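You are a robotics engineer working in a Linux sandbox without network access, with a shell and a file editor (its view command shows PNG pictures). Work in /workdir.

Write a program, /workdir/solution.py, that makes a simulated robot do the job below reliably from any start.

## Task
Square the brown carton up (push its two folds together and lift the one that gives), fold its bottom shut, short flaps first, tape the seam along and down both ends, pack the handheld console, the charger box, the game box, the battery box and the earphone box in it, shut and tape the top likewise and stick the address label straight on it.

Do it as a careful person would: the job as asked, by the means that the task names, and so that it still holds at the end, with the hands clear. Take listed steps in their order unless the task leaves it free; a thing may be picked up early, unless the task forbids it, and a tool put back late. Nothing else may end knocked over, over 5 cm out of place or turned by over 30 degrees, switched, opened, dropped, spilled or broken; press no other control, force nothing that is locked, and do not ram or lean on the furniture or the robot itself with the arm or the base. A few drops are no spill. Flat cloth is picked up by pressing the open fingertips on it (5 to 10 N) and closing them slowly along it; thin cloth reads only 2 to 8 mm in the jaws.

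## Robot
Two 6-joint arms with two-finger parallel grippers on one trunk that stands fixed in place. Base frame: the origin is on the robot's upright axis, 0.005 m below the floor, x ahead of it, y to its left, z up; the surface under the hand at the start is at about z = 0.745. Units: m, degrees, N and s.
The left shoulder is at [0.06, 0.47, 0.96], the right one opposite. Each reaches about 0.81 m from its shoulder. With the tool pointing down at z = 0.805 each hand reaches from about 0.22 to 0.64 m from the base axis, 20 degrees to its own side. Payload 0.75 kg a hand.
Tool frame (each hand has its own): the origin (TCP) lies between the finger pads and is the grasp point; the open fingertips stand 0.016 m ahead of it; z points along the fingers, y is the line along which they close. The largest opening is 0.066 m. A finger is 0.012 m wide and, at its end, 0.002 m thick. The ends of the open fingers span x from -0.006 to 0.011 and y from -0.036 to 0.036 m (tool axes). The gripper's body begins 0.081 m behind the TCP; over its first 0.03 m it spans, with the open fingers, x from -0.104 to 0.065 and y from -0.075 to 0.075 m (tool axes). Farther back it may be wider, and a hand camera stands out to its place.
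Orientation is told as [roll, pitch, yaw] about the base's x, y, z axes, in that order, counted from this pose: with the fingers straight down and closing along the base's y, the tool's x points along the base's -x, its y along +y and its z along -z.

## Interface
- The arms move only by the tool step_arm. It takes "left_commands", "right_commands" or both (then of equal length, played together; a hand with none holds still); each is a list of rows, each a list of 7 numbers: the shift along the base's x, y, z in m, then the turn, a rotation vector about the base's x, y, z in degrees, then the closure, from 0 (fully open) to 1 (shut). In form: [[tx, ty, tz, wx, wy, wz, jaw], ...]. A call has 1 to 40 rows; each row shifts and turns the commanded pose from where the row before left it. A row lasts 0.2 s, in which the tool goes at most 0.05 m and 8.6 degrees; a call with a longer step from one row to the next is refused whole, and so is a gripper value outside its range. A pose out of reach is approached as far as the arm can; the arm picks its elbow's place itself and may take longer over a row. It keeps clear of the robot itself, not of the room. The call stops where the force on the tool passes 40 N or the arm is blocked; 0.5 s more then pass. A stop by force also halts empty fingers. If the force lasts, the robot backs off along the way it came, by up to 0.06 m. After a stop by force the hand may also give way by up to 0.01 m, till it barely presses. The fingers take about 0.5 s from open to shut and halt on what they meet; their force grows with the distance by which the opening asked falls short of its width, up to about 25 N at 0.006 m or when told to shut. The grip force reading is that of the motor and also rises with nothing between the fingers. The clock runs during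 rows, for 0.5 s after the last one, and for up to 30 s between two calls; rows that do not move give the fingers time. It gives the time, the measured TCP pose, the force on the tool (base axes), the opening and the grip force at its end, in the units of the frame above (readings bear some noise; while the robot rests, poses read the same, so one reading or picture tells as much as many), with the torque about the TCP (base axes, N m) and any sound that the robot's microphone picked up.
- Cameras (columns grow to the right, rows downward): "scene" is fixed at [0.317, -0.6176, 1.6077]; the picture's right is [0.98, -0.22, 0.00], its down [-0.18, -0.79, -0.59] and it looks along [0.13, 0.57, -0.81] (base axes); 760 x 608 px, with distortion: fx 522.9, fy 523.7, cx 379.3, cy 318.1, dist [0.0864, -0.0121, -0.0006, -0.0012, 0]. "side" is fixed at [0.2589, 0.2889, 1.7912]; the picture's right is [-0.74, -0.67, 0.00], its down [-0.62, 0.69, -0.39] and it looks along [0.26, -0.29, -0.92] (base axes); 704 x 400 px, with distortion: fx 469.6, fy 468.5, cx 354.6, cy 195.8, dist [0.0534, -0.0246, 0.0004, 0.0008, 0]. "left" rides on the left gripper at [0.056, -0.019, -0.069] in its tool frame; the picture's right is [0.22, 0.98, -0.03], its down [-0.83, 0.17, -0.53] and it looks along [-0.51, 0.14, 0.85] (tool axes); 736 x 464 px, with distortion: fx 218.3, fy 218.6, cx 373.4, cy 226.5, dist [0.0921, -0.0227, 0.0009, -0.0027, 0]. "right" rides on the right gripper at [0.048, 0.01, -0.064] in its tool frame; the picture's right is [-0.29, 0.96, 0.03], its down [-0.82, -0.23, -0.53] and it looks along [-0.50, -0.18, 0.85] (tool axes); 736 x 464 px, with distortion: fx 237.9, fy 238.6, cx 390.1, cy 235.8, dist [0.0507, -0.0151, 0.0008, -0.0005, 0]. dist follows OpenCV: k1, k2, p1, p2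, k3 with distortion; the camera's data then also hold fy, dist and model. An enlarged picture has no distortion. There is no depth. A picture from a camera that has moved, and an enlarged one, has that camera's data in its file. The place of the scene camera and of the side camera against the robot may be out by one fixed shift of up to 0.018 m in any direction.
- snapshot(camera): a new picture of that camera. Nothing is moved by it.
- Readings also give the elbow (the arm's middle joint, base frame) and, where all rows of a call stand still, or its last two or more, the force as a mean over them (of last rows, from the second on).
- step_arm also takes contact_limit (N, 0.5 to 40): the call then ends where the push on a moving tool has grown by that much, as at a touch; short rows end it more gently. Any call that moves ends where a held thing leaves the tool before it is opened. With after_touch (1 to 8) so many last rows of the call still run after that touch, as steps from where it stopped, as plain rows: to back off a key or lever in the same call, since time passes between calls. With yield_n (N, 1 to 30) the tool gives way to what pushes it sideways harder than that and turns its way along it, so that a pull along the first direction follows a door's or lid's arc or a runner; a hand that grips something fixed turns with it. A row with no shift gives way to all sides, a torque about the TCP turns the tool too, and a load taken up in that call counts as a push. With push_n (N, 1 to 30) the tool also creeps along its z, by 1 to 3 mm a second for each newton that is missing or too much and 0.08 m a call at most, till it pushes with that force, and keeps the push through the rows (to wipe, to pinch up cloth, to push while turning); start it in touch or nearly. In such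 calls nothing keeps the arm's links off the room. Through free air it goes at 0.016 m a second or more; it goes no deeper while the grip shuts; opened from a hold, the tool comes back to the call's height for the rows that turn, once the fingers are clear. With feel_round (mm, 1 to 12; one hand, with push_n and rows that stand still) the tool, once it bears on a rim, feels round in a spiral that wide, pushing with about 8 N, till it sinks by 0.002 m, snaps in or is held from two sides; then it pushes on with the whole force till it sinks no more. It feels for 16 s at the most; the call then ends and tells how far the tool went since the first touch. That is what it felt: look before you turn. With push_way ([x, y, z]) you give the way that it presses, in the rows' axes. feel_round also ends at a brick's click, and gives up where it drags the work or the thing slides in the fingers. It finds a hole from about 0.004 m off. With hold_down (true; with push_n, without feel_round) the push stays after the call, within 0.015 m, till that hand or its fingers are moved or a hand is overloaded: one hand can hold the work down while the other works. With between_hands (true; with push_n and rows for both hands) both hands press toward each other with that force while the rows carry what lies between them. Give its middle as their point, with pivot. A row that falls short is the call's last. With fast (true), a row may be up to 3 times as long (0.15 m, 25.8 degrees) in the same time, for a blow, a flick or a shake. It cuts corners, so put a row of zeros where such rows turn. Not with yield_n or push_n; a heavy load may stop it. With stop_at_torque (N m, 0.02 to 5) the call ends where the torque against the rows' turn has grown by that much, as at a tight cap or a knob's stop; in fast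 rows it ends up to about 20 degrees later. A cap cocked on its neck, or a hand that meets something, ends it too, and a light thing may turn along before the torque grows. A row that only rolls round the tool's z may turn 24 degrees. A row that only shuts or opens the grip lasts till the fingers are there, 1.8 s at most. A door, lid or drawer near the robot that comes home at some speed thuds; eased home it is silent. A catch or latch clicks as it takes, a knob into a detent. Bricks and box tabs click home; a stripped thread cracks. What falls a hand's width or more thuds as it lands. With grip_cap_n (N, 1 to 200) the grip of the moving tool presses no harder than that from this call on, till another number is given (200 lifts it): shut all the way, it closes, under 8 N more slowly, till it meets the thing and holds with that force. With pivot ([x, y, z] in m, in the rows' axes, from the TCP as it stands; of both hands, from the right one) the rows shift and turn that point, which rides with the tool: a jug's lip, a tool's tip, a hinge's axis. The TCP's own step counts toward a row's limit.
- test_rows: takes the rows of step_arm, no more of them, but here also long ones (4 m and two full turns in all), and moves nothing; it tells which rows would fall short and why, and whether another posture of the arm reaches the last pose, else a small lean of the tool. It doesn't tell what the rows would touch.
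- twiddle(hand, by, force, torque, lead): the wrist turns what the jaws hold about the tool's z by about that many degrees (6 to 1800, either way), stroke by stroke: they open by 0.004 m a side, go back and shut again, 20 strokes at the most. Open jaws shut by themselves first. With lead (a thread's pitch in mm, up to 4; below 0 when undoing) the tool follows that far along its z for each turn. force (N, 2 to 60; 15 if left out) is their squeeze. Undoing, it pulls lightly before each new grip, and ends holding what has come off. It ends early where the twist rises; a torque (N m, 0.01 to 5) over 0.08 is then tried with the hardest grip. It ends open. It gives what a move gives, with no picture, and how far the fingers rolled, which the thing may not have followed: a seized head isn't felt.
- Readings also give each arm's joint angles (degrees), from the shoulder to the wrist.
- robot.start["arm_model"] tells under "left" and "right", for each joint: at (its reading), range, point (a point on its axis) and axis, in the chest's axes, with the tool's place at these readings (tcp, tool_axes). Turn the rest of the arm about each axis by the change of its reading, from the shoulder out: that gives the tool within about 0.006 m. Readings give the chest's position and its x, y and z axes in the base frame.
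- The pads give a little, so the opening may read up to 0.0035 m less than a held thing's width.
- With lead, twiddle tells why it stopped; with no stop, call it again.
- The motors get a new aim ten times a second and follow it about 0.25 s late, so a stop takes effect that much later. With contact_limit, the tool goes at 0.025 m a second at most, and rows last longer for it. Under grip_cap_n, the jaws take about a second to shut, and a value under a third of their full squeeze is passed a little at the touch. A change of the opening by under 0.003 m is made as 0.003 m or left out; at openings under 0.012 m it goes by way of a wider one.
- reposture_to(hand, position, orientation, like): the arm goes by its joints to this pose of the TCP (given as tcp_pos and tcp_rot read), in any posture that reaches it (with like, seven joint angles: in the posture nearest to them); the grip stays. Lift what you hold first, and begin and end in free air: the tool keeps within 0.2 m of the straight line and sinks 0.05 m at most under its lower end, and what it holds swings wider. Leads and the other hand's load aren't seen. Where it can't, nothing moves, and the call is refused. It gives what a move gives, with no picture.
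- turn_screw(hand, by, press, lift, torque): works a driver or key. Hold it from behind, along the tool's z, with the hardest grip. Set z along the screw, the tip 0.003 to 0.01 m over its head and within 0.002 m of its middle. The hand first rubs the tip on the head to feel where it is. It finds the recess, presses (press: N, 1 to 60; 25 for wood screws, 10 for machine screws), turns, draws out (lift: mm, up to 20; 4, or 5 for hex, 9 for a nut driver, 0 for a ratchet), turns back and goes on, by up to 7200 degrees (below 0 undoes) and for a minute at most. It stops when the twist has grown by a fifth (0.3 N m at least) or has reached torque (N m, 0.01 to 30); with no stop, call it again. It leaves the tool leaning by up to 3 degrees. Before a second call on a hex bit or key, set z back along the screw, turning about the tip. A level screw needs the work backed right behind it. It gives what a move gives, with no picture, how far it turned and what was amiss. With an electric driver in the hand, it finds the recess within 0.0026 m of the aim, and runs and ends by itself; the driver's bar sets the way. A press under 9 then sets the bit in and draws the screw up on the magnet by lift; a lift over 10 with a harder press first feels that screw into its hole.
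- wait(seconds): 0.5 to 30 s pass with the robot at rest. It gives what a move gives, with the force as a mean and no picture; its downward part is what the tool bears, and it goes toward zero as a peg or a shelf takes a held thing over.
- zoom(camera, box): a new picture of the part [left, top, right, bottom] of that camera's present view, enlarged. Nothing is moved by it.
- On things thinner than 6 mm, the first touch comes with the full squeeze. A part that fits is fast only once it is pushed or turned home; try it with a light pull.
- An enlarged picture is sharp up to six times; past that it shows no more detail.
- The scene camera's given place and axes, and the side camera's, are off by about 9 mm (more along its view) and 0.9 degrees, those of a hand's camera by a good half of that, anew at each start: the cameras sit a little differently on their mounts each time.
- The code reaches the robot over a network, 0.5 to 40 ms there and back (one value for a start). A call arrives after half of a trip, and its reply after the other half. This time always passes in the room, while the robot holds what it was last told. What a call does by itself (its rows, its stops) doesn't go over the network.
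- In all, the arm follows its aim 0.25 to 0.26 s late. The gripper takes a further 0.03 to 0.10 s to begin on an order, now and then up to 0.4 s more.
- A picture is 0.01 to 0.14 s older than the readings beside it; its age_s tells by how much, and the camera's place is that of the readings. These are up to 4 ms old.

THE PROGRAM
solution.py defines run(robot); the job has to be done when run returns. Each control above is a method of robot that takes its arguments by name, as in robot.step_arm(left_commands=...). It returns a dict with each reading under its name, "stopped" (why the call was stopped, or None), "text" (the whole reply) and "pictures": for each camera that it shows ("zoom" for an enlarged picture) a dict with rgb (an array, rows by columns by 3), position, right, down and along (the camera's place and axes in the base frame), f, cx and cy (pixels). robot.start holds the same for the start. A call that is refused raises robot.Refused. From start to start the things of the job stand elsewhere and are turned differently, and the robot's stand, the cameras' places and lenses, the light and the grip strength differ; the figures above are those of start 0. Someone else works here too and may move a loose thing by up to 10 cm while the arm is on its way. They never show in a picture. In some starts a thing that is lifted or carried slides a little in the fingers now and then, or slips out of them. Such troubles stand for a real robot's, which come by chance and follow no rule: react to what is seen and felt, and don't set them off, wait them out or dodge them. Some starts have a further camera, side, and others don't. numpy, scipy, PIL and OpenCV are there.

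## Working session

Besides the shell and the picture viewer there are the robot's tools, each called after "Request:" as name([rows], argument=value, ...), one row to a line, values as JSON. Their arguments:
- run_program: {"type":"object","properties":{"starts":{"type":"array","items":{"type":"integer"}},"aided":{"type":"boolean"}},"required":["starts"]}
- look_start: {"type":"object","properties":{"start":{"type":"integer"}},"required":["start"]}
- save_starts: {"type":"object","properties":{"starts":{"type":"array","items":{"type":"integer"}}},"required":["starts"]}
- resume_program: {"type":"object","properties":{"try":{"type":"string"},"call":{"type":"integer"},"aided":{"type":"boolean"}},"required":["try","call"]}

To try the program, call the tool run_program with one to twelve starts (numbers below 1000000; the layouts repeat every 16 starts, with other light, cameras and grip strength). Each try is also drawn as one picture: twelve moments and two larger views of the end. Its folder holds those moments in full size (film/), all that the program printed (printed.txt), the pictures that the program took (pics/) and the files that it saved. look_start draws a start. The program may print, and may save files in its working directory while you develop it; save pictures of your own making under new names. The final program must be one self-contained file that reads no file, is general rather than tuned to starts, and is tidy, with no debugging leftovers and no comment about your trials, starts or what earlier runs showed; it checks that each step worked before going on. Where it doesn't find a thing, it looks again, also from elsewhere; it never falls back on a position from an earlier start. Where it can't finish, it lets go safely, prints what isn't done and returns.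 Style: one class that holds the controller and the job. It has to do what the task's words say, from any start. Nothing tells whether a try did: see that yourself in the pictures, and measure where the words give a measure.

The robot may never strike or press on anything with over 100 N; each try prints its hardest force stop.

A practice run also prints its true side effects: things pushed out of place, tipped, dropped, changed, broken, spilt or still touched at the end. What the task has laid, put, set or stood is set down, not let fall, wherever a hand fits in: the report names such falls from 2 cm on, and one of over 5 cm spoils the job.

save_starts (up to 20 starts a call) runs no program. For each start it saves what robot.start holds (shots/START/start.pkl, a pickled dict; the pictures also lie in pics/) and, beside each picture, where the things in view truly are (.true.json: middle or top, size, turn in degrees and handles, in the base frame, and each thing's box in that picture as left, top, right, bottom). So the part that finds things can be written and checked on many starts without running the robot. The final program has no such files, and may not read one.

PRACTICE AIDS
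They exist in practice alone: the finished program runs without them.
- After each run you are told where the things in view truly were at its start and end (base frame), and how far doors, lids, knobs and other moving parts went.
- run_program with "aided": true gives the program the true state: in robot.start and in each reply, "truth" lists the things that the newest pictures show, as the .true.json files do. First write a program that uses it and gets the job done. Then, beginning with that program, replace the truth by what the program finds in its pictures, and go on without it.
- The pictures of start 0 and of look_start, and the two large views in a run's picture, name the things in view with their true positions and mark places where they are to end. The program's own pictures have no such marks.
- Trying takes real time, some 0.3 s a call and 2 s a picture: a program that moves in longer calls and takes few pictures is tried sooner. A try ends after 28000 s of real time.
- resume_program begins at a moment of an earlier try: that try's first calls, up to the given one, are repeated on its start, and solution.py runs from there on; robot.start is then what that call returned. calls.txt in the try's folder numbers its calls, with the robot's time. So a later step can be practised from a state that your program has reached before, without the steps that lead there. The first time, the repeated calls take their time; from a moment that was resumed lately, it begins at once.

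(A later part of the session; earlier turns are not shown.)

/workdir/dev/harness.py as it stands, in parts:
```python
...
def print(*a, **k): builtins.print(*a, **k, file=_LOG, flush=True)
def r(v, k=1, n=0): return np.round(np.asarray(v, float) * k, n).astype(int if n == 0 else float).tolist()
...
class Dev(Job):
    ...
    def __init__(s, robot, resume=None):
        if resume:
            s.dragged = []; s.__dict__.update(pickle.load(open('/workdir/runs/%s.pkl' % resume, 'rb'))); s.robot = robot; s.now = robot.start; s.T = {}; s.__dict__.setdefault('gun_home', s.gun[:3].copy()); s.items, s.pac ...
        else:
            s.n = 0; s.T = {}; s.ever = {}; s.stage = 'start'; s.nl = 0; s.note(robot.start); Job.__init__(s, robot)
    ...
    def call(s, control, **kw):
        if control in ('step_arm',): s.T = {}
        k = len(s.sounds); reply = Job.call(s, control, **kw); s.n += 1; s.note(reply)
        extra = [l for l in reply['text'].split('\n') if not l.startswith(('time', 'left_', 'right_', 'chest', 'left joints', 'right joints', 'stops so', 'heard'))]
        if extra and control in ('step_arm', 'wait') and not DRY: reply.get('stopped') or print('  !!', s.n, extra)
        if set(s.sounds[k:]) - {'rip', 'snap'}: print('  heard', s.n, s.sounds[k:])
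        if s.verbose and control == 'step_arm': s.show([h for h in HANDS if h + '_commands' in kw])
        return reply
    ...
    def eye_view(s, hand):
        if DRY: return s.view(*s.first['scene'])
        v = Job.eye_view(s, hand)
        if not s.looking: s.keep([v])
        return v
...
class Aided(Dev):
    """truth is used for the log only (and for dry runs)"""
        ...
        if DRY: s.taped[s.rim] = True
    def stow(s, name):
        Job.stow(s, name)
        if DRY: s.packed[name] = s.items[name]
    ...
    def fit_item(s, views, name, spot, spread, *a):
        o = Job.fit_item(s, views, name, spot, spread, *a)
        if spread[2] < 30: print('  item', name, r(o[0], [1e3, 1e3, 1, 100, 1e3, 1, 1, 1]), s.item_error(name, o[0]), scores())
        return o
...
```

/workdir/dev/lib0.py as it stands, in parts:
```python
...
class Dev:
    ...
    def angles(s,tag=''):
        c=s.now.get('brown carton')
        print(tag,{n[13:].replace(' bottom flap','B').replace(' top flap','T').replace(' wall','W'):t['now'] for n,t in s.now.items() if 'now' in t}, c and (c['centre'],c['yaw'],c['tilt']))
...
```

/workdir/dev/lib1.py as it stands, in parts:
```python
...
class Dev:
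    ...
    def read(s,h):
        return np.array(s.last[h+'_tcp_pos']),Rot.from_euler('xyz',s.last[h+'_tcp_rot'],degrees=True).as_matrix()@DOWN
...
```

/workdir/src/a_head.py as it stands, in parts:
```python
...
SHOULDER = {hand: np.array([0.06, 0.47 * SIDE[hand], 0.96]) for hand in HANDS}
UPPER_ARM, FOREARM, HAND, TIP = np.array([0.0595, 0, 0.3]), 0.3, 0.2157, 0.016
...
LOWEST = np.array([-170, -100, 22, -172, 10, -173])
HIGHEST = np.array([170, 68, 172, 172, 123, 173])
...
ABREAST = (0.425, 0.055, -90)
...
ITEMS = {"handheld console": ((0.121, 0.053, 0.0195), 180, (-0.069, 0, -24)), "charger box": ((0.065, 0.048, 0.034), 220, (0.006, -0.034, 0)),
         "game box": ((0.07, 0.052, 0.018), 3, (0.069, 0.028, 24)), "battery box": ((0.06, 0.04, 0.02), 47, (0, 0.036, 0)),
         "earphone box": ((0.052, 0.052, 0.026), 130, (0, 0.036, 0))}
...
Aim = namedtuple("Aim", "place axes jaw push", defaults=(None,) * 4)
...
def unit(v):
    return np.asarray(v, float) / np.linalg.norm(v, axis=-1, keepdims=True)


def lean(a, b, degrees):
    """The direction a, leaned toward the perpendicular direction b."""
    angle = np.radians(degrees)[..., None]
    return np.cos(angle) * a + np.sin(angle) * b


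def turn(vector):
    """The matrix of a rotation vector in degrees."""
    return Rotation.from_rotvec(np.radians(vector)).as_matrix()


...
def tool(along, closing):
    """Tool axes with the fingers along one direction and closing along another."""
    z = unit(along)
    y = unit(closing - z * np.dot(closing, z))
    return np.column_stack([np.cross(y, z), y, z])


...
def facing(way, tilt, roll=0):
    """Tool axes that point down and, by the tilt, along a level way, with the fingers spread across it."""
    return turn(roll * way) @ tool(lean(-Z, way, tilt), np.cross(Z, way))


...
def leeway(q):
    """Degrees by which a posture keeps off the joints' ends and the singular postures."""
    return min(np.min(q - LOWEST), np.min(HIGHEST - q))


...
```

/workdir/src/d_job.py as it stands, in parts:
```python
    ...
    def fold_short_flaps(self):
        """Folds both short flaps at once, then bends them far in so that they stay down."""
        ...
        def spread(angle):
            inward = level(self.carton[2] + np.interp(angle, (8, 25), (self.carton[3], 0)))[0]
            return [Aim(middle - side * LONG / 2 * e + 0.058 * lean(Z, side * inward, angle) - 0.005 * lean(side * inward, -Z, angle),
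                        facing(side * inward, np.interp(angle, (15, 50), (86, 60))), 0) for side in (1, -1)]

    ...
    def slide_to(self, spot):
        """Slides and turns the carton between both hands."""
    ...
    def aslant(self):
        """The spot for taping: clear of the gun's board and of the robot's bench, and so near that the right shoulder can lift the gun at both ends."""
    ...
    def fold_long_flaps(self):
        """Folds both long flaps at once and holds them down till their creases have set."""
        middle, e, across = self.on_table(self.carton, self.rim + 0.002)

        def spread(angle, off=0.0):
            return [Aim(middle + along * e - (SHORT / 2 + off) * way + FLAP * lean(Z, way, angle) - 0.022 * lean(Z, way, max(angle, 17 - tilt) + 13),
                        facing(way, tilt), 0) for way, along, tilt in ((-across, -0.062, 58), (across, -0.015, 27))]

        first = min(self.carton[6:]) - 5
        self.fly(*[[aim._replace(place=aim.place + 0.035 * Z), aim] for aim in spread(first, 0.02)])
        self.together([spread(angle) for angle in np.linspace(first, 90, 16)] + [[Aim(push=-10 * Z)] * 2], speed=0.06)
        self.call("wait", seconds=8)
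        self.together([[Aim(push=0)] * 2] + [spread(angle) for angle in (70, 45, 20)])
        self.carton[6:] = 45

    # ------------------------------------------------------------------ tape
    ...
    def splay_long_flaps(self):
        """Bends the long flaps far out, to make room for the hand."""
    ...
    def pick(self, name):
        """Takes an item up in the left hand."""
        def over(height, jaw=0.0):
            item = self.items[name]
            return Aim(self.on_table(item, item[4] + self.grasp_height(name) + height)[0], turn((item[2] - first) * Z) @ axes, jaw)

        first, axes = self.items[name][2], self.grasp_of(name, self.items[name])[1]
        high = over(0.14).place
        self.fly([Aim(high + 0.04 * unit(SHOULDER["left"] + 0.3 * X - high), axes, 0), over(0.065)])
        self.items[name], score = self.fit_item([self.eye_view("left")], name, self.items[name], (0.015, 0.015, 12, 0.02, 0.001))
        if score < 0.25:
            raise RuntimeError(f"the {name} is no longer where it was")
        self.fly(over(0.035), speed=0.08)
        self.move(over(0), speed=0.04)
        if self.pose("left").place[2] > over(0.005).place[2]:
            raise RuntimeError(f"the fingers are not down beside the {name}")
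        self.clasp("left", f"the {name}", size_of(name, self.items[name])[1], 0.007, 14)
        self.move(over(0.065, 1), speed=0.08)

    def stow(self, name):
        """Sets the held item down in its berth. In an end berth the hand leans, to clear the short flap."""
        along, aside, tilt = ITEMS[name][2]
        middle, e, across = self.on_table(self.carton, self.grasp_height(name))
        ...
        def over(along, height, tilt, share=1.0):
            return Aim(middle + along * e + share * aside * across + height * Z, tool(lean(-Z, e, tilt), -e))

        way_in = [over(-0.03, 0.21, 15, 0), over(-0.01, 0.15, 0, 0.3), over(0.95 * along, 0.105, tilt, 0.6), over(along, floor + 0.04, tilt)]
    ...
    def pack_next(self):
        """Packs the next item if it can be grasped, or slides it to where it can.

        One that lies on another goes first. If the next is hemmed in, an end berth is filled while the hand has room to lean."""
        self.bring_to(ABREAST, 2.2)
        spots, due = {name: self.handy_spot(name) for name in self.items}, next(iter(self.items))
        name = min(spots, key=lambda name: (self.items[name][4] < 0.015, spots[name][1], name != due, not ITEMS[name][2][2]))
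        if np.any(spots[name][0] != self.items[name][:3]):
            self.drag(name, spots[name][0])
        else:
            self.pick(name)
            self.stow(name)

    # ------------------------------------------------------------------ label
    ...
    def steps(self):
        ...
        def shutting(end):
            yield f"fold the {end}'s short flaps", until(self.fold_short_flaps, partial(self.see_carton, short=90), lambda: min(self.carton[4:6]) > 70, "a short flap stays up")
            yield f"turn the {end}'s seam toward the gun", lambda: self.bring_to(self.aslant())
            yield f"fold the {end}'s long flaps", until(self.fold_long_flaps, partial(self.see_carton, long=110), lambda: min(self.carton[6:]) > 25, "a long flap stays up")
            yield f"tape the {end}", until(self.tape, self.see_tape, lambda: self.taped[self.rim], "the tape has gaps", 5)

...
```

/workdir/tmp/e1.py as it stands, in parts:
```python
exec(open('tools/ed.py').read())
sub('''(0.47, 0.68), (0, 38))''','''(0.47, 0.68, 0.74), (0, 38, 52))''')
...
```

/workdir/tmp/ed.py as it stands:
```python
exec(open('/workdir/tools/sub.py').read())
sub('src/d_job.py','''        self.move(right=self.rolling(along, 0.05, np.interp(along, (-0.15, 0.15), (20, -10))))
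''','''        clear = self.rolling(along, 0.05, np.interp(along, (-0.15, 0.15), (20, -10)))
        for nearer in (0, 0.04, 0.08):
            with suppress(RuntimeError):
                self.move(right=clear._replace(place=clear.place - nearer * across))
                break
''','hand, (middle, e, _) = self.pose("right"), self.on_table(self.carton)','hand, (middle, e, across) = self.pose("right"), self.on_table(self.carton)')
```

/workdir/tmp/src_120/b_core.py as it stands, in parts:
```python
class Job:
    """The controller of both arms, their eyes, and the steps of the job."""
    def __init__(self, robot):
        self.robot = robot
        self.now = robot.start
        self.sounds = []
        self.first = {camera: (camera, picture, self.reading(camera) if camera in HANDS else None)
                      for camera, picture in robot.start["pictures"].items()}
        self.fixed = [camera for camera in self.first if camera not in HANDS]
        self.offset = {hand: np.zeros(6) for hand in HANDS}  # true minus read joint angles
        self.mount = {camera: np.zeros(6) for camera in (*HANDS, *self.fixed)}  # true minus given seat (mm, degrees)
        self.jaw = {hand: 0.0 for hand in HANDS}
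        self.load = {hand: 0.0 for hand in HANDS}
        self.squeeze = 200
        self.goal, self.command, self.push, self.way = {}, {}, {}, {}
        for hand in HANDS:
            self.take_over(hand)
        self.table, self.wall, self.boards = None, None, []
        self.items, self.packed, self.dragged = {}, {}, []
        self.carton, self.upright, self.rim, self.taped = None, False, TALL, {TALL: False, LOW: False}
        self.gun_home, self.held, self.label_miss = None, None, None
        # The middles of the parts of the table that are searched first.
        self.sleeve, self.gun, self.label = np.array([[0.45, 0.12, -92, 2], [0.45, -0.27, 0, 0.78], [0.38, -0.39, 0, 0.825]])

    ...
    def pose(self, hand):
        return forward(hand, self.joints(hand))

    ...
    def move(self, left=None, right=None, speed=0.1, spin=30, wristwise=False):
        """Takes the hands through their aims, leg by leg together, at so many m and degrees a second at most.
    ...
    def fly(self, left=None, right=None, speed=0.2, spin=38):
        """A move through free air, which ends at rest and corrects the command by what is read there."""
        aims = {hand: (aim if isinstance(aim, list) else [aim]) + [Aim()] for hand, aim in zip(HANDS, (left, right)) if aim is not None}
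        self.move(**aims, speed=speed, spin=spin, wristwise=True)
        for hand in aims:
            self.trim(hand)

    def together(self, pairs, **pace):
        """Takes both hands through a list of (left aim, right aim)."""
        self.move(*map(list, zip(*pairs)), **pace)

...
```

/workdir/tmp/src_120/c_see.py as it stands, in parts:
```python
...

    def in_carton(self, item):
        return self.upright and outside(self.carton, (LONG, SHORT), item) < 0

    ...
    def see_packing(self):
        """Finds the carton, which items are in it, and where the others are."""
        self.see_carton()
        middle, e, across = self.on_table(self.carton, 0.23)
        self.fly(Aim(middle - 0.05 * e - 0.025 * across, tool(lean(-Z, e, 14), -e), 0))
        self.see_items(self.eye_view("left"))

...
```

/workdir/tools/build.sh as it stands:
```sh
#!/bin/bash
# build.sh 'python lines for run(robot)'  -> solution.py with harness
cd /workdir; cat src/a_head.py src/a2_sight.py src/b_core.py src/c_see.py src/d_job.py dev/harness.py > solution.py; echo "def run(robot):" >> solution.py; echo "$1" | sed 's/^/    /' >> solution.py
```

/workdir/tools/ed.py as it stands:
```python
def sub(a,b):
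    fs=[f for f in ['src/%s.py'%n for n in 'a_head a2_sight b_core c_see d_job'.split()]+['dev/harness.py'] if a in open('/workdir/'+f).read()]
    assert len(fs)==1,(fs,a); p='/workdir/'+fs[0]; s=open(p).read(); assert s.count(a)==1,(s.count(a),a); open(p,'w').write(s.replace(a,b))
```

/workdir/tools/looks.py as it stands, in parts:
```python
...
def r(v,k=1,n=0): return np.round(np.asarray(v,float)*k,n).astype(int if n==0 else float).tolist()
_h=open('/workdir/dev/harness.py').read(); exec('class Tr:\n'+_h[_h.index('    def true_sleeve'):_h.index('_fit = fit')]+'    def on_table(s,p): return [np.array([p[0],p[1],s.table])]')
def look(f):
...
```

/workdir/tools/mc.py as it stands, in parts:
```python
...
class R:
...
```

```bash
cd /workdir && cat tools/ed.py && grep -n -A6 -E "^def (facing|tool|lean|turn)\(" src/a_head.py && python3 - <<'E'
exec(open('tools/ed.py').read())
sub('''        """Folds both long flaps at once and holds them down till their creases have set."""
''','''        """Folds both long flaps and holds them down till their creases have set.

        A short flap that stands proud would jam them: the right hand then holds it down till the left flap is over it."""
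''')
sub('''        first = min(self.carton[6:]) - 5
        self.fly(*[[aim._replace(place=aim.place + 0.035 * Z), aim] for aim in spread(first, 0.02)])
        self.together([spread(angle) for angle in np.linspace(first, 90, 16)] + [[Aim(push=-10 * Z)] * 2], speed=0.06)
        self.call("wait", seconds=8)
        self.together([[Aim(push=0)] * 2] + [spread(angle) for angle in (70, 45, 20)])
        self.carton[6:] = 45
''','''        angles, ahead = np.linspace(min(self.carton[6:]) - 5, 90, 16), -180
        left, right = ([aim._replace(place=aim.place + 0.035 * Z), aim] for aim in spread(angles[0], 0.02))
        self.folds += 1
        if self.folds > 1 or min(self.carton[4:6]) < 81:
            proud = middle - (-1) ** (np.argmin(self.carton[4:6]) + self.folds // 3) * 0.06 * e - 0.035 * across
            above, ahead = Aim(proud + 0.11 * Z, facing(e, 0), 1), 45
            self.fly(left, [above, Aim(proud + 0.04 * Z)])
            self.move(right=Aim(proud - 0.006 * Z), speed=0.06)
            self.move([spread(min(angle, ahead))[0] for angle in angles], speed=0.06)
            self.fly(right=[above, *right])
        else:
            self.fly(left, right)
        self.together([(spread(max(angle, ahead))[0], spread(angle)[1]) for angle in angles] + [[Aim(push=-10 * Z)] * 2], speed=0.06)
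        self.call("wait", seconds=8)
        self.together([[Aim(push=0)] * 2] + [spread(angle) for angle in (70, 45, 20)])
        self.carton[6:], self.folds = 45, 0
''')
sub('''        self.items, self.packed, self.dragged = {}, {}, []
''','''        self.items, self.packed, self.dragged, self.folds = {}, {}, [], 0
''')
sub('''lambda: min(self.carton[4:6]) > 70, "a short flap stays up")''','''lambda: all(np.sort(self.carton[4:6]) > (60, 78)), "a short flap stays up")''')
sub('''        """Takes an item up in the left hand."""
''','''        """Takes an item up in the left hand. Returns how far its middle lies from the fingertips, along the tool's x."""
''')
sub('''        self.items[name], score = self.fit_item([self.eye_view("left")], name, self.items[name], (0.015, 0.015, 12, 0.02, 0.001))
        if score < 0.25:
            raise RuntimeError(f"the {name} is no longer where it was")
''','''        self.items[name] = self.see_closely(name)
''')
sub('''        self.move(over(0.065, 1), speed=0.08)

    def stow(self, name):
        """Sets the held item down in its berth. In an end berth the hand leans, to clear the short flap."""
''','''        low = self.pose("left").place[2]
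        self.move(over(0.065, 1), speed=0.08)
        hand = self.pose("left")
        return (self.see_closely(name, hand.place[2] - low)[:2] - hand.place[:2]) @ hand.axes[:2, 0]

    def stow(self, name, overhang):
        """Sets the held item down in its berth. The hand leans to clear the short flap in an end berth, and as far as its reach needs."""
''')
sub('''            return Aim(middle + along * e + share * aside * across + height * Z, tool(lean(-Z, e, tilt), -e))
''','''            place, axes = middle + along * e + (share * aside + overhang) * across + height * Z, tool(lean(-Z, e, tilt), -e)
            reach = place - HAND * axes[:, 2] - SHOULDER["left"]
            return Aim(place, turn(np.degrees(max(0, np.linalg.norm(reach) - 0.593) / HAND) * np.cross(unit(reach), Z)) @ axes)
''')
sub('''            self.pick(name)
            self.stow(name)
''','''            self.stow(name, self.pick(name))
''')
sub('''    def in_carton(self, item):
''','''    def see_closely(self, name, lift=0.0):
        """An item as seen under or in the left hand. It has to fit where it is expected as well as anywhere round about."""
        views, guess = [self.eye_view("left")], self.items[name] + lift * np.eye(8)[4]
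        (item, score), (_, rival) = (self.fit_item(views, name, guess, (off, off, 12, 0.02, 0.001 + lift / 30)) for off in (0.015, 0.1))
        if score < max(0.25, rival - 0.05):
            raise RuntimeError(f"the {name} is not where it should be")
        return item

    def in_carton(self, item):
''')
E
python3 - <<'E'
p='/workdir/dev/harness.py'; s=open(p).read()
s=s.replace('''    def stow(s, name):
        Job.stow(s, name)''','''    def see_closely(s, name, lift=0.0):
        s.subject = 'inhand' if lift else 'close'; return Job.see_closely(s, name, lift)
    def stow(s, name, overhang):
        print('  overhang', name, r(overhang, 1e3, 1)); Job.stow(s, name, overhang)''').replace("s.dragged = []; s.__dict__","s.dragged = []; s.folds = 0; s.__dict__")
open(p,'w').write(s)
E
cat tools/dd.sh; tools/dd.sh nothing
```

```text
def sub(a,b):
    fs=[f for f in ['src/%s.py'%n for n in 'a_head a2_sight b_core c_see d_job'.split()]+['dev/harness.py'] if a in open('/workdir/'+f).read()]
    assert len(fs)==1,(fs,a); p='/workdir/'+fs[0]; s=open(p).read(); assert s.count(a)==1,(s.count(a),a); open(p,'w').write(s.replace(a,b))
77:def lean(a, b, degrees):
78-    """The direction a, leaned toward the perpendicular direction b."""
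79-    angle = np.radians(degrees)[..., None]
80-    return np.cos(angle) * a + np.sin(angle) * b
81-
82-
83:def turn(vector):
84-    """The matrix of a rotation vector in degrees."""
85-    return Rotation.from_rotvec(np.radians(vector)).as_matrix()
86-
87-
88-def turn_of(matrix):
89-    return np.degrees(Rotation.from_matrix(matrix).as_rotvec())
--
100:def tool(along, closing):
101-    """Tool axes with the fingers along one direction and closing along another."""
102-    z = unit(along)
103-    y = unit(closing - z * np.dot(closing, z))
104-    return np.column_stack([np.cross(y, z), y, z])
105-
106-
--
112:def facing(way, tilt, roll=0):
113-    """Tool axes that point down and, by the tilt, along a level way, with the fingers spread across it."""
114-    return turn(roll * way) @ tool(lean(-Z, way, tilt), np.cross(Z, way))
115-
116-
117-def outside(spot, size, points):
118-    """How far points lie outside a level rectangle at a spot."""
#!/bin/bash
# dd.sh 'stage regex' starts... : dry runs, chosen stages only
cd /workdir; P=$1; shift; tools/build.sh "s=Aided(robot); drive(s,chain(s),None,None,[n for n,_ in chain(s)][2:])"
for s in "$@"; do T=${T:-11.2} python3 tools/dry2.py $s | grep -E "^($P|!!|.*Error)" | sed -E 's/ gap=[0-9@]*//; s/[0-9]+f:lfingC[09]@[279]%//g; s/ +/ /g' | grep -Ev "^[a-z0-9]+ ?$" | sed "s/^/$s: /" | cut -c1-220; done
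```

```bash
cd /workdir && cat > tmp/q9.py <<'E'
"""reach checks for packing-stage moves at the corners of the allowed carton poses"""
exec(open('/workdir/tools/mc.py').read().split('runs={')[0])
import itertools
play=Job.play; W=[]
def spy(j,paths):
    for h,p in paths.items():
        for q,*_ in p: W.append((round(leeway(q)),h,int(np.argmin(np.minimum(q-LOWEST,HIGHEST-q)))+1))
    play(j,paths)
Job.play=spy
def go(run,carton,f,**st):
    j=Aided(R(),run); J[:]=[j]; j.call('wait'); j.carton[:3]=carton(j); j.__dict__.update(st); W.clear()
    try: f(j); return min(W)
    except RuntimeError as e: return min(W),'FAIL'
if 'a' in sys.argv:
  for d in itertools.product((-.024,.024),(-.024,.024),(-7.7,7.7)):
    c=lambda j:np.add(ABREAST,d)
    print(d,'short',go('119_start6010/short2',c,lambda j:j.fold_short_flaps()),'slide',go('119_start6010/slide3',c,lambda j:j.slide_to(j.aslant())),
      'splay',go('119_start6010/splay',lambda j:ABREAST+np.array(d)*.63,lambda j:j.splay_long_flaps()),
      'stow',[go('119_start6010/pack',c,lambda j:(j.pick(n),W.clear(),j.stow(n,.012),j.see_packing()))[0] for n in ITEMS])
if 'b' in sys.argv:
  runs={int(f.split('start')[1].split('/')[0])%16:f[14:-4] for f in sorted(glob.glob('/workdir/runs/*/long2.pkl')) if f[14:17]>='100'}
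  for l in sorted(runs):
    def f(k):
        def g(j): j.carton[4+k]=72; j.fold_long_flaps()
        return g
    print(l,[go(runs[l],lambda j:j.carton[:3],g) for g in (lambda j:j.fold_long_flaps(),f(0),f(1))],J[0].carton[:3])
E
python3 tmp/q9.py a b
```

```text
(-0.024, -0.024, -7.7) short (10, 'right', 5) slide (10, 'right', 5) splay (9, 'right', 5) stow [(-13, 'left', 2), 16, 8, 2, 2]
(-0.024, -0.024, 7.7) short (18, 'right', 5) slide (12, 'left', 5) splay (13, 'right', 5) stow [(-13, 'left', 2), 15, 11, 5, 6]
(-0.024, 0.024, -7.7) short (6, 'right', 5) slide (6, 'right', 5) splay (13, 'right', 5) stow [(-13, 'left', 2), 22, 16, 13, 13]
(-0.024, 0.024, 7.7) short (18, 'right', 5) slide (12, 'left', 5) splay (15, 'right', 5) stow [(-13, 'left', 2), 22, 18, 15, 15]
(0.024, -0.024, -7.7) short (13, 'right', 5) slide (12, 'left', 5) splay (12, 'right', 5) stow [(-13, 'left', 2), 9, (0, 'left', 2), 1, 1]
(0.024, -0.024, 7.7) short (18, 'right', 5) slide (12, 'left', 5) splay (16, 'right', 5) stow [(-13, 'left', 2), 7, 1, 1, 1]
(0.024, 0.024, -7.7) short (10, 'right', 5) slide (10, 'right', 5) splay (15, 'right', 5) stow [(-13, 'left', 2), 18, 8, 2, 3]
(0.024, 0.024, 7.7) short (18, 'right', 5) slide (12, 'left', 5) splay (18, 'right', 5) stow [(-13, 'left', 2), 17, 11, 5, 6]
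0 [(9, 'right', 5), (9, 'right', 5), (9, 'right', 5)] [  0.4    -0.053 -39.947]
1 [(8, 'right', 5), (8, 'right', 5), (8, 'right', 5)] [  0.398  -0.055 -40.781]
2 [(10, 'right', 5), (10, 'right', 5), (10, 'right', 5)] [  0.4    -0.054 -40.047]
3 [(8, 'right', 5), (8, 'right', 5), (8, 'right', 5)] [  0.399  -0.056 -39.368]
4 [(9, 'right', 5), (9, 'right', 5), (9, 'right', 5)] [  0.4    -0.055 -39.404]
5 [(9, 'right', 5), (9, 'right', 5), (9, 'right', 5)] [  0.399  -0.054 -38.403]
6 [(8, 'right', 5), (8, 'right', 5), (8, 'right', 5)] [  0.364  -0.027 -34.667]
7 [(8, 'right', 5), (8, 'right', 5), (8, 'right', 5)] [  0.399  -0.054 -39.128]
8 [(10, 'right', 5), (10, 'right', 5), (10, 'right', 5)] [  0.369  -0.031 -34.364]
9 [(8, 'right', 5), (8, 'right', 5), (8, 'right', 5)] [  0.388  -0.046 -37.78 ]
10 [(7, 'right', 5), (7, 'right', 5), (7, 'right', 5)] [  0.388  -0.046 -38.838]
11 [(5, 'right', 5), (5, 'right', 5), (5, 'right', 5)] [  0.376  -0.038 -35.817]
12 [(9, 'right', 5), (9, 'right', 5), (9, 'right', 5)] [  0.36   -0.001 -33.112]
13 [(8, 'right', 5), (8, 'right', 5), (8, 'right', 5)] [  0.377  -0.039 -36.683]
14 [(6, 'right', 5), (6, 'right', 5), (6, 'right', 5)] [  0.391  -0.045 -39.041]
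15 [(8, 'right', 5), (8, 'right', 5), (8, 'right', 5)] [  0.364  -0.029 -34.733]
```

```bash
cd /workdir && python3 - <<'E'
exec(open('tools/ed.py').read())
sub("np.linalg.norm(reach) - 0.593)","np.linalg.norm(reach) - 0.585)")
sub('''    def see_closely(s, name, lift=0.0):''','''    def together(s, pairs, **k):
        if s.stage == 'short2' and getattr(s, 'limit', None) and len(pairs) in (14, 7):
            h, i = s.limit; i = i if len(pairs) == 14 else 2
            pairs = [[pairs[(min if len(pairs) == 14 else max)(n, i) if m == h else n][m] for m in (0, 1)] for n in range(len(pairs))]
        Job.together(s, pairs, **k)
    def see_closely(s, name, lift=0.0):''')
E
tools/dd.sh nothing; sed -i 's/119_start6010/119_start6001/g' tmp/q9.py; python3 tmp/q9.py a | sed 's/short.*stow//'
tools/build.sh "s=Aided(robot); k=int(robot.start['pictures']['scene']['f']*1000); s.limit=(k%2, 9+k//2%3); print('limit',s.limit); drive(s,chain(s),None,'tape2',['pack','long2'])"; python3 -m py_compile solution.py
```

```text
(-0.024, -0.024, -7.7)  [6, 17, 8, (-1, 'left', 2), 5]
(-0.024, -0.024, 7.7)  [6, 15, 11, (-1, 'left', 2), 6]
(-0.024, 0.024, -7.7)  [16, 22, 16, (-1, 'left', 2), 10]
(-0.024, 0.024, 7.7)  [16, 22, 18, (-1, 'left', 2), 10]
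(0.024, -0.024, -7.7)  [4, 9, 3, (-1, 'left', 2), 4]
(0.024, -0.024, 7.7)  [4, 7, 3, (-1, 'left', 2), 5]
(0.024, 0.024, -7.7)  [8, 18, 8, (-1, 'left', 2), 5]
(0.024, 0.024, 7.7)  [8, 17, 11, (-1, 'left', 2), 6]
```

Request:
run_program(starts=[320012,320011,5008,5009,5010,5011,5012,5013,5014,5016,5021,5022], aided=true)

```text
start 320012: the program ran to its end; ended at 864 s after 485 calls; force stops 0; side effects: none; picture: runs/126_start320012/film.png
truly, at the start (base frame, m): brown carton middle [0.41, 0.163, 0.746], turned -71.0 degrees; handheld console middle [0.452, 0.543, 0.762], turned -89.0 degrees; brown carton inside top [0.368, 0.148, 0.822], turned -71.0 degrees; charger box middle [0.362, 0.587, 0.768], turned -131.0 degrees; game box middle [0.354, 0.485, 0.76], turned 161.0 degrees; battery box middle [0.258, 0.606, 0.761], turned -165.0 degrees; earphone box middle [0.245, 0.485, 0.764], turned 23.0 degrees; address label middle [0.408, -0.341, 0.827], turned -72.0 degrees; brown carton back bottom flap middle [0.376, -0.008, 0.755], turned to 0.0 degrees (shut 90.0, open 0.0); brown carton right bottom flap middle [0.391, -0.04, 0.748], turned to -0.0 degrees (shut 90.0, open 0.0); brown carton back wall middle [0.46, 0.021, 0.755], turned to 178.0 degrees (shut 90.0, open 0.0); brown carton right wall middle [0.471, -0.012, 0.748], turned to 2.0 degrees (shut 90.0, open 0.0); brown carton front bottom flap middle [0.326, 0.133, 0.746], turned to 0.0 degrees (shut 90.0, open 0.0); brown carton left bottom flap middle [0.318, 0.168, 0.752], turned to 0.0 degrees (shut 90.0, open 0.0); brown carton left wall middle [0.399, 0.196, 0.752], turned to 2.0 degrees (shut 90.0, open 0.0); brown carton back top flap middle [0.543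, 0.05, 0.755], turned to 0.0 degrees (shut 90.0, open 0.0)
truly, at the end (base frame, m): brown carton middle [0.397, 0.064, 0.796], turned -31.0 degrees; handheld console middle [0.296, 0.032, 0.761], turned 59.0 degrees; brown carton inside top [0.357, -0.001, 0.752], turned -31.0 degrees; charger box middle [0.346, -0.037, 0.764], turned 58.0 degrees; game box middle [0.435, -0.014, 0.76], turned -122.0 degrees; earphone box middle [0.377, 0.032, 0.779], turned -32.0 degrees; address label middle [0.408, -0.341, 0.827], turned -72.0 degrees; brown carton right top flap middle [0.42, -0.041, 0.843], turned to 90.0 degrees (shut 90.0, open 0.0); red tape gun middle [0.437, -0.208, 0.781], turned 5.0 degrees; brown carton right wall middle [0.453, -0.06, 0.796], turned to 89.3 degrees (shut 90.0, open 0.0); brown carton left top flap middle [0.295, 0.037, 0.843], turned to 90.0 degrees (shut 90.0, open 0.0); brown carton back top flap middle [0.338, -0.035, 0.847], turned to 90.3 degrees (shut 90.0, open 0.0); brown carton left wall middle [0.262, 0.056, 0.796], turned to 89.3 degrees (shut 90.0, open 0.0); brown carton back wall middle [0.318, -0.068, 0.796], turned to 90.7 degrees (shut 90.0, open 0.0); cream job board middle [0.452, -0.265, 0.748], turned -72.0 degrees; brown carton front top flap middle [0.377, 0.031, 0.847], turned to 90.3 degrees (shut 90.0, open 0.0)
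truly, parts that move: brown carton back bottom flap turns from 90 (shut) to 0 (open) degrees: 0 at the start, -1.7 to 90.3 on the way, 90 at the end; brown carton right bottom flap turns from 90 (shut) to 0 (open) degrees: -0 at the start, -0 to 140.9 on the way, 89.7 at the end; brown carton back wall turns from 90 (shut) to 0 (open) degrees: 178 at the start, 45 to 178 on the way, 90.7 at the end; brown carton right wall turns from 90 (shut) to 0 (open) degrees: 2 at the start, 2 to 135 on the way, 89.3 at the end; brown carton front bottom flap turns from 90 (shut) to 0 (open) degrees: 0 at the start, 0 to 90.3 on the way, 90 at the end; brown carton left bottom flap turns from 90 (shut) to 0 (open) degrees: 0 at the start, 0 to 141 on the way, 89.7 at the end; brown carton left wall turns from 90 (shut) to 0 (open) degrees: 2 at the start, 2 to 89.7 on the way, 89.3 at the end; brown carton back top flap turns from 90 (shut) to 0 (open) degrees: 0 at the start, -105.2 to 90.3 on the way, 90.3 at the end

start 320011: the program ran to its end; ended at 866 s after 487 calls; force stops 2, the hardest at 40 N; side effects: none; picture: runs/126_start320011/film.png
truly, at the start (base frame, m): brown carton middle [0.381, 0.1, 0.736], turned -90.0 degrees; handheld console middle [0.709, 0.311, 0.752], turned -112.0 degrees; brown carton inside top [0.336, 0.1, 0.813], turned -90.0 degrees; charger box middle [0.627, 0.412, 0.758], turned 138.0 degrees; game box middle [0.57, 0.315, 0.751], turned 171.0 degrees; battery box middle [0.541, 0.457, 0.752], turned 17.0 degrees; earphone box middle [0.489, 0.376, 0.755], turned -109.0 degrees; address label middle [0.339, -0.36, 0.818], turned -92.0 degrees; brown carton back wall middle [0.38, -0.05, 0.745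], turned to 178.0 degrees (shut 90.0, open 0.0); brown carton back bottom flap middle [0.291, -0.05, 0.745], turned to 0.0 degrees (shut 90.0, open 0.0); brown carton right wall middle [0.379, -0.085, 0.739], turned to 2.0 degrees (shut 90.0, open 0.0); brown carton right bottom flap middle [0.295, -0.085, 0.739], turned to -0.0 degrees (shut 90.0, open 0.0); brown carton back top flap middle [0.469, -0.051, 0.745], turned to 0.0 degrees (shut 90.0, open 0.0); brown carton front bottom flap middle [0.292, 0.1, 0.736], turned to 0.0 degrees (shut 90.0, open 0.0); brown carton left wall middle [0.381, 0.135, 0.743], turned to 2.0 degrees (shut 90.0, open 0.0); brown carton left bottom flap middle [0.296, 0.135, 0.743], turned to 0.0 degrees (shut 90.0, open 0.0)
truly, at the end (base frame, m): brown carton middle [0.287, -0.021, 0.787], turned 4.0 degrees; handheld console middle [0.223, -0.117, 0.751], turned -87.0 degrees; brown carton inside top [0.292, -0.097, 0.742], turned 4.0 degrees; charger box middle [0.305, -0.141, 0.754], turned -86.0 degrees; game box middle [0.362, -0.134, 0.75], turned -84.0 degrees; battery box middle [0.293, -0.077, 0.747], turned 92.0 degrees; earphone box middle [0.293, -0.088, 0.769], turned 4.0 degrees; address label middle [0.338, -0.363, 0.818], turned -91.0 degrees; brown carton back top flap middle [0.301, -0.206, 0.859], turned to -55.7 degrees (shut 90.0, open 0.0); brown carton left top flap middle [0.217, -0.102, 0.848], turned to 68.2 degrees (shut 90.0, open 0.0); brown carton right top flap middle [0.367, -0.093, 0.838], turned to 84.3 degrees (shut 90.0, open 0.0); brown carton front top flap middle [0.286, 0.007, 0.863], turned to -48.0 degrees (shut 90.0, open 0.0); brown carton back wall middle [0.299, -0.174, 0.787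], turned to 90.6 degrees (shut 90.0, open 0.0); brown carton right wall middle [0.405, -0.09, 0.787], turned to 89.4 degrees (shut 90.0, open 0.0); brown carton left wall middle [0.181, -0.105, 0.787], turned to 89.4 degrees (shut 90.0, open 0.0); brown carton back bottom flap middle [0.296, -0.136, 0.736], turned to 89.9 degrees (shut 90.0, open 0.0)
truly, parts that move: brown carton back wall turns from 90 (shut) to 0 (open) degrees: 178 at the start, 45 to 178 on the way, 90.6 at the end; brown carton back bottom flap turns from 90 (shut) to 0 (open) degrees: 0 at the start, -2.4 to 90.3 on the way, 89.9 at the end; brown carton right wall turns from 90 (shut) to 0 (open) degrees: 2 at the start, 2 to 135 on the way, 89.4 at the end; brown carton right bottom flap turns from 90 (shut) to 0 (open) degrees: -0 at the start, -0 to 140.9 on the way, 89.7 at the end; brown carton back top flap turns from 90 (shut) to 0 (open) degrees: 0 at the start, -105.9 to 1.3 on the way, -55.7 at the end; brown carton front bottom flap turns from 90 (shut) to 0 (open) degrees: 0 at the start, 0 to 90.3 on the way, 89.9 at the end; brown carton left wall turns from 90 (shut) to 0 (open) degrees: 2 at the start, 2 to 89.6 on the way, 89.4 at the end; brown carton left bottom flap turns from 90 (shut) to 0 (open) degrees: 0 at the start, 0 to 142 on the way, 89.7 at the end

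start 5008: the program ran to its end; ended at 425 s after 403 calls; force stops 0; side effects: none; picture: runs/126_start5008/film.png
truly, at the start (base frame, m): brown carton middle [0.402, 0.073, 0.747], turned -82.0 degrees; handheld console middle [0.537, 0.358, 0.763], turned -112.0 degrees; brown carton inside top [0.358, 0.066, 0.824], turned -82.0 degrees; charger box middle [0.614, 0.282, 0.771], turned 17.0 degrees; game box middle [0.645, 0.417, 0.763], turned -106.0 degrees; battery box middle [0.71, 0.265, 0.764], turned -159.0 degrees; earphone box middle [0.721, 0.377, 0.767], turned 164.0 degrees; address label middle [0.314, -0.424, 0.828], turned -101.0 degrees; brown carton back bottom flap middle [0.334, -0.088, 0.756], turned to 0.0 degrees (shut 90.0, open 0.0); brown carton back wall middle [0.422, -0.076, 0.756], turned to 178.0 degrees (shut 90.0, open 0.0); brown carton front bottom flap middle [0.314, 0.06, 0.747], turned to 0.0 degrees (shut 90.0, open 0.0); brown carton left bottom flap middle [0.313, 0.096, 0.754], turned to 0.0 degrees (shut 90.0, open 0.0); brown carton left wall middle [0.397, 0.107, 0.754], turned to 2.0 degrees (shut 90.0, open 0.0); brown carton back top flap middle [0.51, -0.064, 0.756], turned to 0.0 degrees (shut 90.0, open 0.0); brown carton front top flap middle [0.49, 0.085, 0.747], turned to 0.0 degrees (shut 90.0, open 0.0); brown carton left top flap middle [0.481, 0.119, 0.754], turned to 0.0 degrees (shut 90.0, open 0.0)
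truly, at the end (base frame, m): brown carton middle [0.287, -0.233, 0.872], turned -11.0 degrees; handheld console middle [0.537, 0.358, 0.763], turned -112.0 degrees; brown carton inside top [0.302, -0.158, 0.916], turned -11.0 degrees; charger box middle [0.614, 0.282, 0.771], turned 17.0 degrees; game box middle [0.645, 0.417, 0.763], turned -106.0 degrees; battery box middle [0.71, 0.265, 0.764], turned -159.0 degrees; earphone box middle [0.721, 0.377, 0.767], turned 164.0 degrees; address label middle [0.314, -0.424, 0.828], turned -101.0 degrees; brown carton right bottom flap middle [0.377, -0.171, 0.922], turned to 85.4 degrees (shut 90.0, open 0.0); brown carton right wall middle [0.414, -0.18, 0.872], turned to 88.2 degrees (shut 90.0, open 0.0); brown carton left bottom flap middle [0.232, -0.145, 0.92], turned to 88.3 degrees (shut 90.0, open 0.0); brown carton front bottom flap middle [0.293, -0.205, 0.947], turned to 49.1 degrees (shut 90.0, open 0.0); brown carton left wall middle [0.195, -0.136, 0.872], turned to 88.2 degrees (shut 90.0, open 0.0); brown carton back bottom flap middle [0.32, -0.09, 0.96], turned to 11.4 degrees (shut 90.0, open 0.0); brown carton right top flap middle [0.414, -0.18, 0.787], turned to 0.0 degrees (shut 90.0, open 0.0); red tape gun middle [0.395, -0.319, 0.782], turned -11.0 degrees
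truly, parts that move: brown carton back bottom flap turns from 90 (shut) to 0 (open) degrees: 0 at the start, -3 to 28 on the way, 11.4 at the end; brown carton back wall turns from 90 (shut) to 0 (open) degrees: 178 at the start, 45 to 178 on the way, 91.8 at the end; brown carton front bottom flap turns from 90 (shut) to 0 (open) degrees: 0 at the start, 0 to 90.3 on the way, 49.1 at the end; brown carton left bottom flap turns from 90 (shut) to 0 (open) degrees: 0 at the start, 0 to 141.3 on the way, 88.3 at the end; brown carton left wall turns from 90 (shut) to 0 (open) degrees: 2 at the start, 2 to 91.7 on the way, 88.2 at the end; brown carton back top flap turns from 90 (shut) to 0 (open) degrees: 0 at the start, -1.1 to 0.4 on the way, -0.2 at the end; brown carton front top flap turns from 90 (shut) to 0 (open) degrees: 0 at the start, 0 to 2.4 on the way, 1.2 at the end; brown carton left top flap turns from 90 (shut) to 0 (open) degrees: 0 at the start, 0 to 0 on the way, 0 at the end

start 5009: the program ran to its end; ended at 880 s after 520 calls; force stops 0; side effects: none; picture: runs/126_start5009/film.png
truly, at the start (base frame, m): handheld console middle [0.456, 0.378, 0.753], turned 21.0 degrees; brown carton inside top [0.456, 0.078, 0.813], turned -115.0 degrees; charger box middle [0.499, 0.296, 0.76], turned 163.0 degrees; game box middle [0.57, 0.385, 0.752], turned 83.0 degrees; battery box middle [0.623, 0.263, 0.753], turned 15.0 degrees; earphone box middle [0.651, 0.373, 0.756], turned 165.0 degrees; address label middle [0.408, -0.401, 0.818], turned -96.0 degrees; brown carton back bottom flap middle [0.352, -0.039, 0.746], turned to 0.0 degrees (shut 90.0, open 0.0); brown carton left bottom flap middle [0.434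, 0.127, 0.743], turned to 0.0 degrees (shut 90.0, open 0.0); brown carton back wall middle [0.432, -0.076, 0.746], turned to 178.0 degrees (shut 90.0, open 0.0); brown carton right wall middle [0.417, -0.108, 0.739], turned to 2.0 degrees (shut 90.0, open 0.0); brown carton front bottom flap middle [0.416, 0.097, 0.737], turned to 0.0 degrees (shut 90.0, open 0.0); black job board middle [0.568, 0.354, 0.739], turned -117.0 degrees; brown carton left wall middle [0.511, 0.091, 0.743], turned to 2.0 degrees (shut 90.0, open 0.0); brown carton back top flap middle [0.513, -0.114, 0.746], turned to 0.0 degrees (shut 90.0, open 0.0); brown carton right top flap middle [0.494, -0.144, 0.739], turned to -0.0 degrees (shut 90.0, open 0.0)
truly, at the end (base frame, m): brown carton middle [0.449, 0.009, 0.787], turned -37.0 degrees; handheld console middle [0.35, -0.01, 0.752], turned 51.0 degrees; brown carton inside top [0.403, -0.052, 0.743], turned -37.0 degrees; charger box middle [0.388, -0.081, 0.756], turned -127.0 degrees; game box middle [0.478, -0.068, 0.751], turned 54.0 degrees; battery box middle [0.425, -0.02, 0.749], turned 53.0 degrees; earphone box middle [0.424, -0.02, 0.772], turned -127.0 degrees; address label middle [0.407, -0.402, 0.818], turned -96.0 degrees; brown carton right top flap middle [0.462, -0.097, 0.834], turned to 90.0 degrees (shut 90.0, open 0.0); brown carton right wall middle [0.492, -0.12, 0.787], turned to 89.5 degrees (shut 90.0, open 0.0); red tape gun middle [0.488, -0.292, 0.772], turned -6.0 degrees; brown carton left top flap middle [0.345, -0.007, 0.834], turned to 90.0 degrees (shut 90.0, open 0.0); brown carton back top flap middle [0.38, -0.083, 0.838], turned to 90.3 degrees (shut 90.0, open 0.0); brown carton left wall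 middle [0.314, 0.015, 0.787], turned to 89.5 degrees (shut 90.0, open 0.0); brown carton front top flap middle [0.426, -0.021, 0.838], turned to 90.3 degrees (shut 90.0, open 0.0); brown carton back wall middle [0.357, -0.114, 0.787], turned to 90.5 degrees (shut 90.0, open 0.0)
truly, parts that move: brown carton back bottom flap turns from 90 (shut) to 0 (open) degrees: 0 at the start, -2.5 to 90.3 on the way, 90 at the end; brown carton left bottom flap turns from 90 (shut) to 0 (open) degrees: 0 at the start, 0 to 140.9 on the way, 89.7 at the end; brown carton back wall turns from 90 (shut) to 0 (open) degrees: 178 at the start, 45 to 178 on the way, 90.5 at the end; brown carton right wall turns from 90 (shut) to 0 (open) degrees: 2 at the start, 2 to 135 on the way, 89.5 at the end; brown carton front bottom flap turns from 90 (shut) to 0 (open) degrees: 0 at the start, 0 to 90.3 on the way, 90 at the end; brown carton left wall turns from 90 (shut) to 0 (open) degrees: 2 at the start, 2 to 90 on the way, 89.5 at the end; brown carton back top flap turns from 90 (shut) to 0 (open) degrees: 0 at the start, -102.6 to 90.3 on the way, 90.3 at the end; brown carton right top flap turns from 90 (shut) to 0 (open) degrees: -0 at the start, -0 to 140.9 on the way, 90 at the end

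start 5010: the program ran to its end; ended at 502 s after 434 calls; force stops 0; side effects: none; picture: runs/126_start5010/film.png
truly, at the start (base frame, m): handheld console middle [0.648, 0.497, 0.763], turned -30.0 degrees; brown carton inside top [0.445, 0.094, 0.823], turned -103.0 degrees; charger box middle [0.567, 0.448, 0.769], turned 82.0 degrees; game box middle [0.667, 0.397, 0.761], turned -105.0 degrees; battery box middle [0.543, 0.336, 0.762], turned -75.0 degrees; earphone box middle [0.669, 0.278, 0.765], turned 10.0 degrees; address label middle [0.333, -0.416, 0.828], turned -103.0 degrees; brown carton back bottom flap middle [0.367, -0.042, 0.756], turned to 0.0 degrees (shut 90.0, open 0.0); brown carton right bottom flap middle [0.362, -0.077, 0.749], turned to -0.0 degrees (shut 90.0, open 0.0); brown carton back wall middle [0.453, -0.063, 0.756], turned to 178.0 degrees (shut 90.0, open 0.0); brown carton right wall middle [0.445, -0.097, 0.749], turned to 2.0 degrees (shut 90.0, open 0.0); brown carton left bottom flap middle [0.414, 0.137, 0.753], turned to 0.0 degrees (shut 90.0, open 0.0); brown carton front bottom flap middle [0.402, 0.104, 0.747], turned to 0.0 degrees (shut 90.0, open 0.0); brown carton back top flap middle [0.54, -0.083, 0.756], turned to 0.0 degrees (shut 90.0, open 0.0); brown carton right top flap middle [0.528, -0.116, 0.749], turned to -0.0 degrees (shut 90.0, open 0.0); brown carton left wall middle [0.496, 0.117, 0.753], turned to 2.0 degrees (shut 90.0, open 0.0)
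truly, at the end (base frame, m): brown carton middle [0.289, -0.226, 0.871], turned -9.0 degrees; handheld console middle [0.648, 0.497, 0.763], turned -30.0 degrees; brown carton inside top [0.301, -0.15, 0.916], turned -9.0 degrees; charger box middle [0.567, 0.448, 0.769], turned 82.0 degrees; game box middle [0.667, 0.397, 0.761], turned -105.0 degrees; battery box middle [0.543, 0.336, 0.762], turned -75.0 degrees; earphone box middle [0.669, 0.278, 0.765], turned 10.0 degrees; address label middle [0.333, -0.417, 0.828], turned -103.0 degrees; brown carton right bottom flap middle [0.377, -0.16, 0.919], turned to 88.9 degrees (shut 90.0, open 0.0); brown carton right wall middle [0.414, -0.167, 0.871], turned to 87.4 degrees (shut 90.0, open 0.0); brown carton left bottom flap middle [0.231, -0.141, 0.919], turned to 88.8 degrees (shut 90.0, open 0.0); brown carton front bottom flap middle [0.294, -0.195, 0.945], turned to 53.2 degrees (shut 90.0, open 0.0); brown carton left wall middle [0.193, -0.133, 0.871], turned to 87.4 degrees (shut 90.0, open 0.0); brown carton back bottom flap middle [0.314, -0.105, 0.945], turned to 52.8 degrees (shut 90.0, open 0.0); brown carton right top flap middle [0.414, -0.167, 0.786], turned to 1.2 degrees (shut 90.0, open 0.0); red tape gun middle [0.416, -0.315, 0.782], turned -13.0 degrees
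truly, parts that move: brown carton back bottom flap turns from 90 (shut) to 0 (open) degrees: 0 at the start, -2.3 to 90.3 on the way, 52.8 at the end; brown carton right bottom flap turns from 90 (shut) to 0 (open) degrees: -0 at the start, -0 to 141.1 on the way, 88.9 at the end; brown carton back wall turns from 90 (shut) to 0 (open) degrees: 178 at the start, 45 to 178 on the way, 92.6 at the end; brown carton right wall turns from 90 (shut) to 0 (open) degrees: 2 at the start, 2 to 135 on the way, 87.4 at the end; brown carton left bottom flap turns from 90 (shut) to 0 (open) degrees: 0 at the start, 0 to 141.1 on the way, 88.8 at the end; brown carton front bottom flap turns from 90 (shut) to 0 (open) degrees: 0 at the start, 0 to 90.3 on the way, 53.2 at the end; brown carton back top flap turns from 90 (shut) to 0 (open) degrees: 0 at the start, -1.5 to 1 on the way, -0.9 at the end; brown carton right top flap turns from 90 (shut) to 0 (open) degrees: -0 at the start, -0 to 1.2 on the way, 1.2 at the end

start 5011: the program ran to its end; ended at 939 s after 536 calls; force stops 0; side effects: none; picture: runs/126_start5011/film.png
truly, at the start (base frame, m): brown carton middle [0.487, 0.044, 0.751], turned -101.0 degrees; handheld console middle [0.553, 0.242, 0.767], turned 154.0 degrees; brown carton inside top [0.444, 0.053, 0.827], turned -101.0 degrees; charger box middle [0.659, 0.319, 0.773], turned -67.0 degrees; game box middle [0.548, 0.349, 0.766], turned -35.0 degrees; battery box middle [0.68, 0.433, 0.767], turned 139.0 degrees; earphone box middle [0.575, 0.471, 0.769], turned -85.0 degrees; address label middle [0.291, -0.361, 0.832], turned -104.0 degrees; brown carton back bottom flap middle [0.371, -0.086, 0.76], turned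 to 0.0 degrees (shut 90.0, open 0.0); brown carton right bottom flap middle [0.368, -0.121, 0.753], turned to -0.0 degrees (shut 90.0, open 0.0); brown carton back wall middle [0.458, -0.103, 0.76], turned to 178.0 degrees (shut 90.0, open 0.0); brown carton front bottom flap middle [0.4, 0.061, 0.751], turned to 0.0 degrees (shut 90.0, open 0.0); brown carton left bottom flap middle [0.411, 0.095, 0.757], turned to 0.0 degrees (shut 90.0, open 0.0); red tape gun middle [0.376, -0.261, 0.786], turned -14.0 degrees; brown carton left wall middle [0.494, 0.078, 0.757], turned to 2.0 degrees (shut 90.0, open 0.0); brown carton back top flap middle [0.545, -0.12, 0.76], turned to 0.0 degrees (shut 90.0, open 0.0)
truly, at the end (base frame, m): brown carton middle [0.435, 0.007, 0.801], turned -38.0 degrees; handheld console middle [0.331, -0.011, 0.766], turned -128.0 degrees; brown carton inside top [0.388, -0.053, 0.757], turned -38.0 degrees; charger box middle [0.375, -0.085, 0.769], turned 52.0 degrees; game box middle [0.462, -0.077, 0.765], turned 50.0 degrees; battery box middle [0.411, -0.023, 0.762], turned -129.0 degrees; earphone box middle [0.409, -0.024, 0.784], turned -39.0 degrees; address label middle [0.289, -0.364, 0.832], turned -103.0 degrees; brown carton right top flap middle [0.446, -0.099, 0.848], turned to 90.0 degrees (shut 90.0, open 0.0); brown carton right wall middle [0.476, -0.122, 0.801], turned to 89.6 degrees (shut 90.0, open 0.0); red tape gun middle [0.425, -0.272, 0.786], turned -12.0 degrees; brown carton left top flap middle [0.33, -0.008, 0.848], turned to 90.0 degrees (shut 90.0, open 0.0); brown carton back top flap middle [0.365, -0.084, 0.852], turned to 90.3 degrees (shut 90.0, open 0.0); brown carton left wall middle [0.3,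 0.015, 0.801], turned to 89.6 degrees (shut 90.0, open 0.0); brown carton front top flap middle [0.411, -0.023, 0.852], turned to 90.3 degrees (shut 90.0, open 0.0); brown carton back wall middle [0.341, -0.115, 0.801], turned to 90.4 degrees (shut 90.0, open 0.0)
truly, parts that move: brown carton back bottom flap turns from 90 (shut) to 0 (open) degrees: 0 at the start, -1.9 to 90.3 on the way, 90 at the end; brown carton right bottom flap turns from 90 (shut) to 0 (open) degrees: -0 at the start, -0 to 140.6 on the way, 89.7 at the end; brown carton back wall turns from 90 (shut) to 0 (open) degrees: 178 at the start, 45 to 178 on the way, 90.4 at the end; brown carton front bottom flap turns from 90 (shut) to 0 (open) degrees: 0 at the start, 0 to 90.3 on the way, 90 at the end; brown carton left bottom flap turns from 90 (shut) to 0 (open) degrees: 0 at the start, 0 to 141.5 on the way, 89.7 at the end; brown carton left wall turns from 90 (shut) to 0 (open) degrees: 2 at the start, 2 to 90.6 on the way, 89.6 at the end; brown carton back top flap turns from 90 (shut) to 0 (open) degrees: 0 at the start, -104 to 90.3 on the way, 90.3 at the end; brown carton right top flap turns from 90 (shut) to 0 (open) degrees: -0 at the start, -0 to 140.8 on the way, 90 at the end

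start 5012: the program ran to its end; ended at 1372 s after 842 calls; force stops 0; side effects: none; picture: runs/126_start5012/film.png
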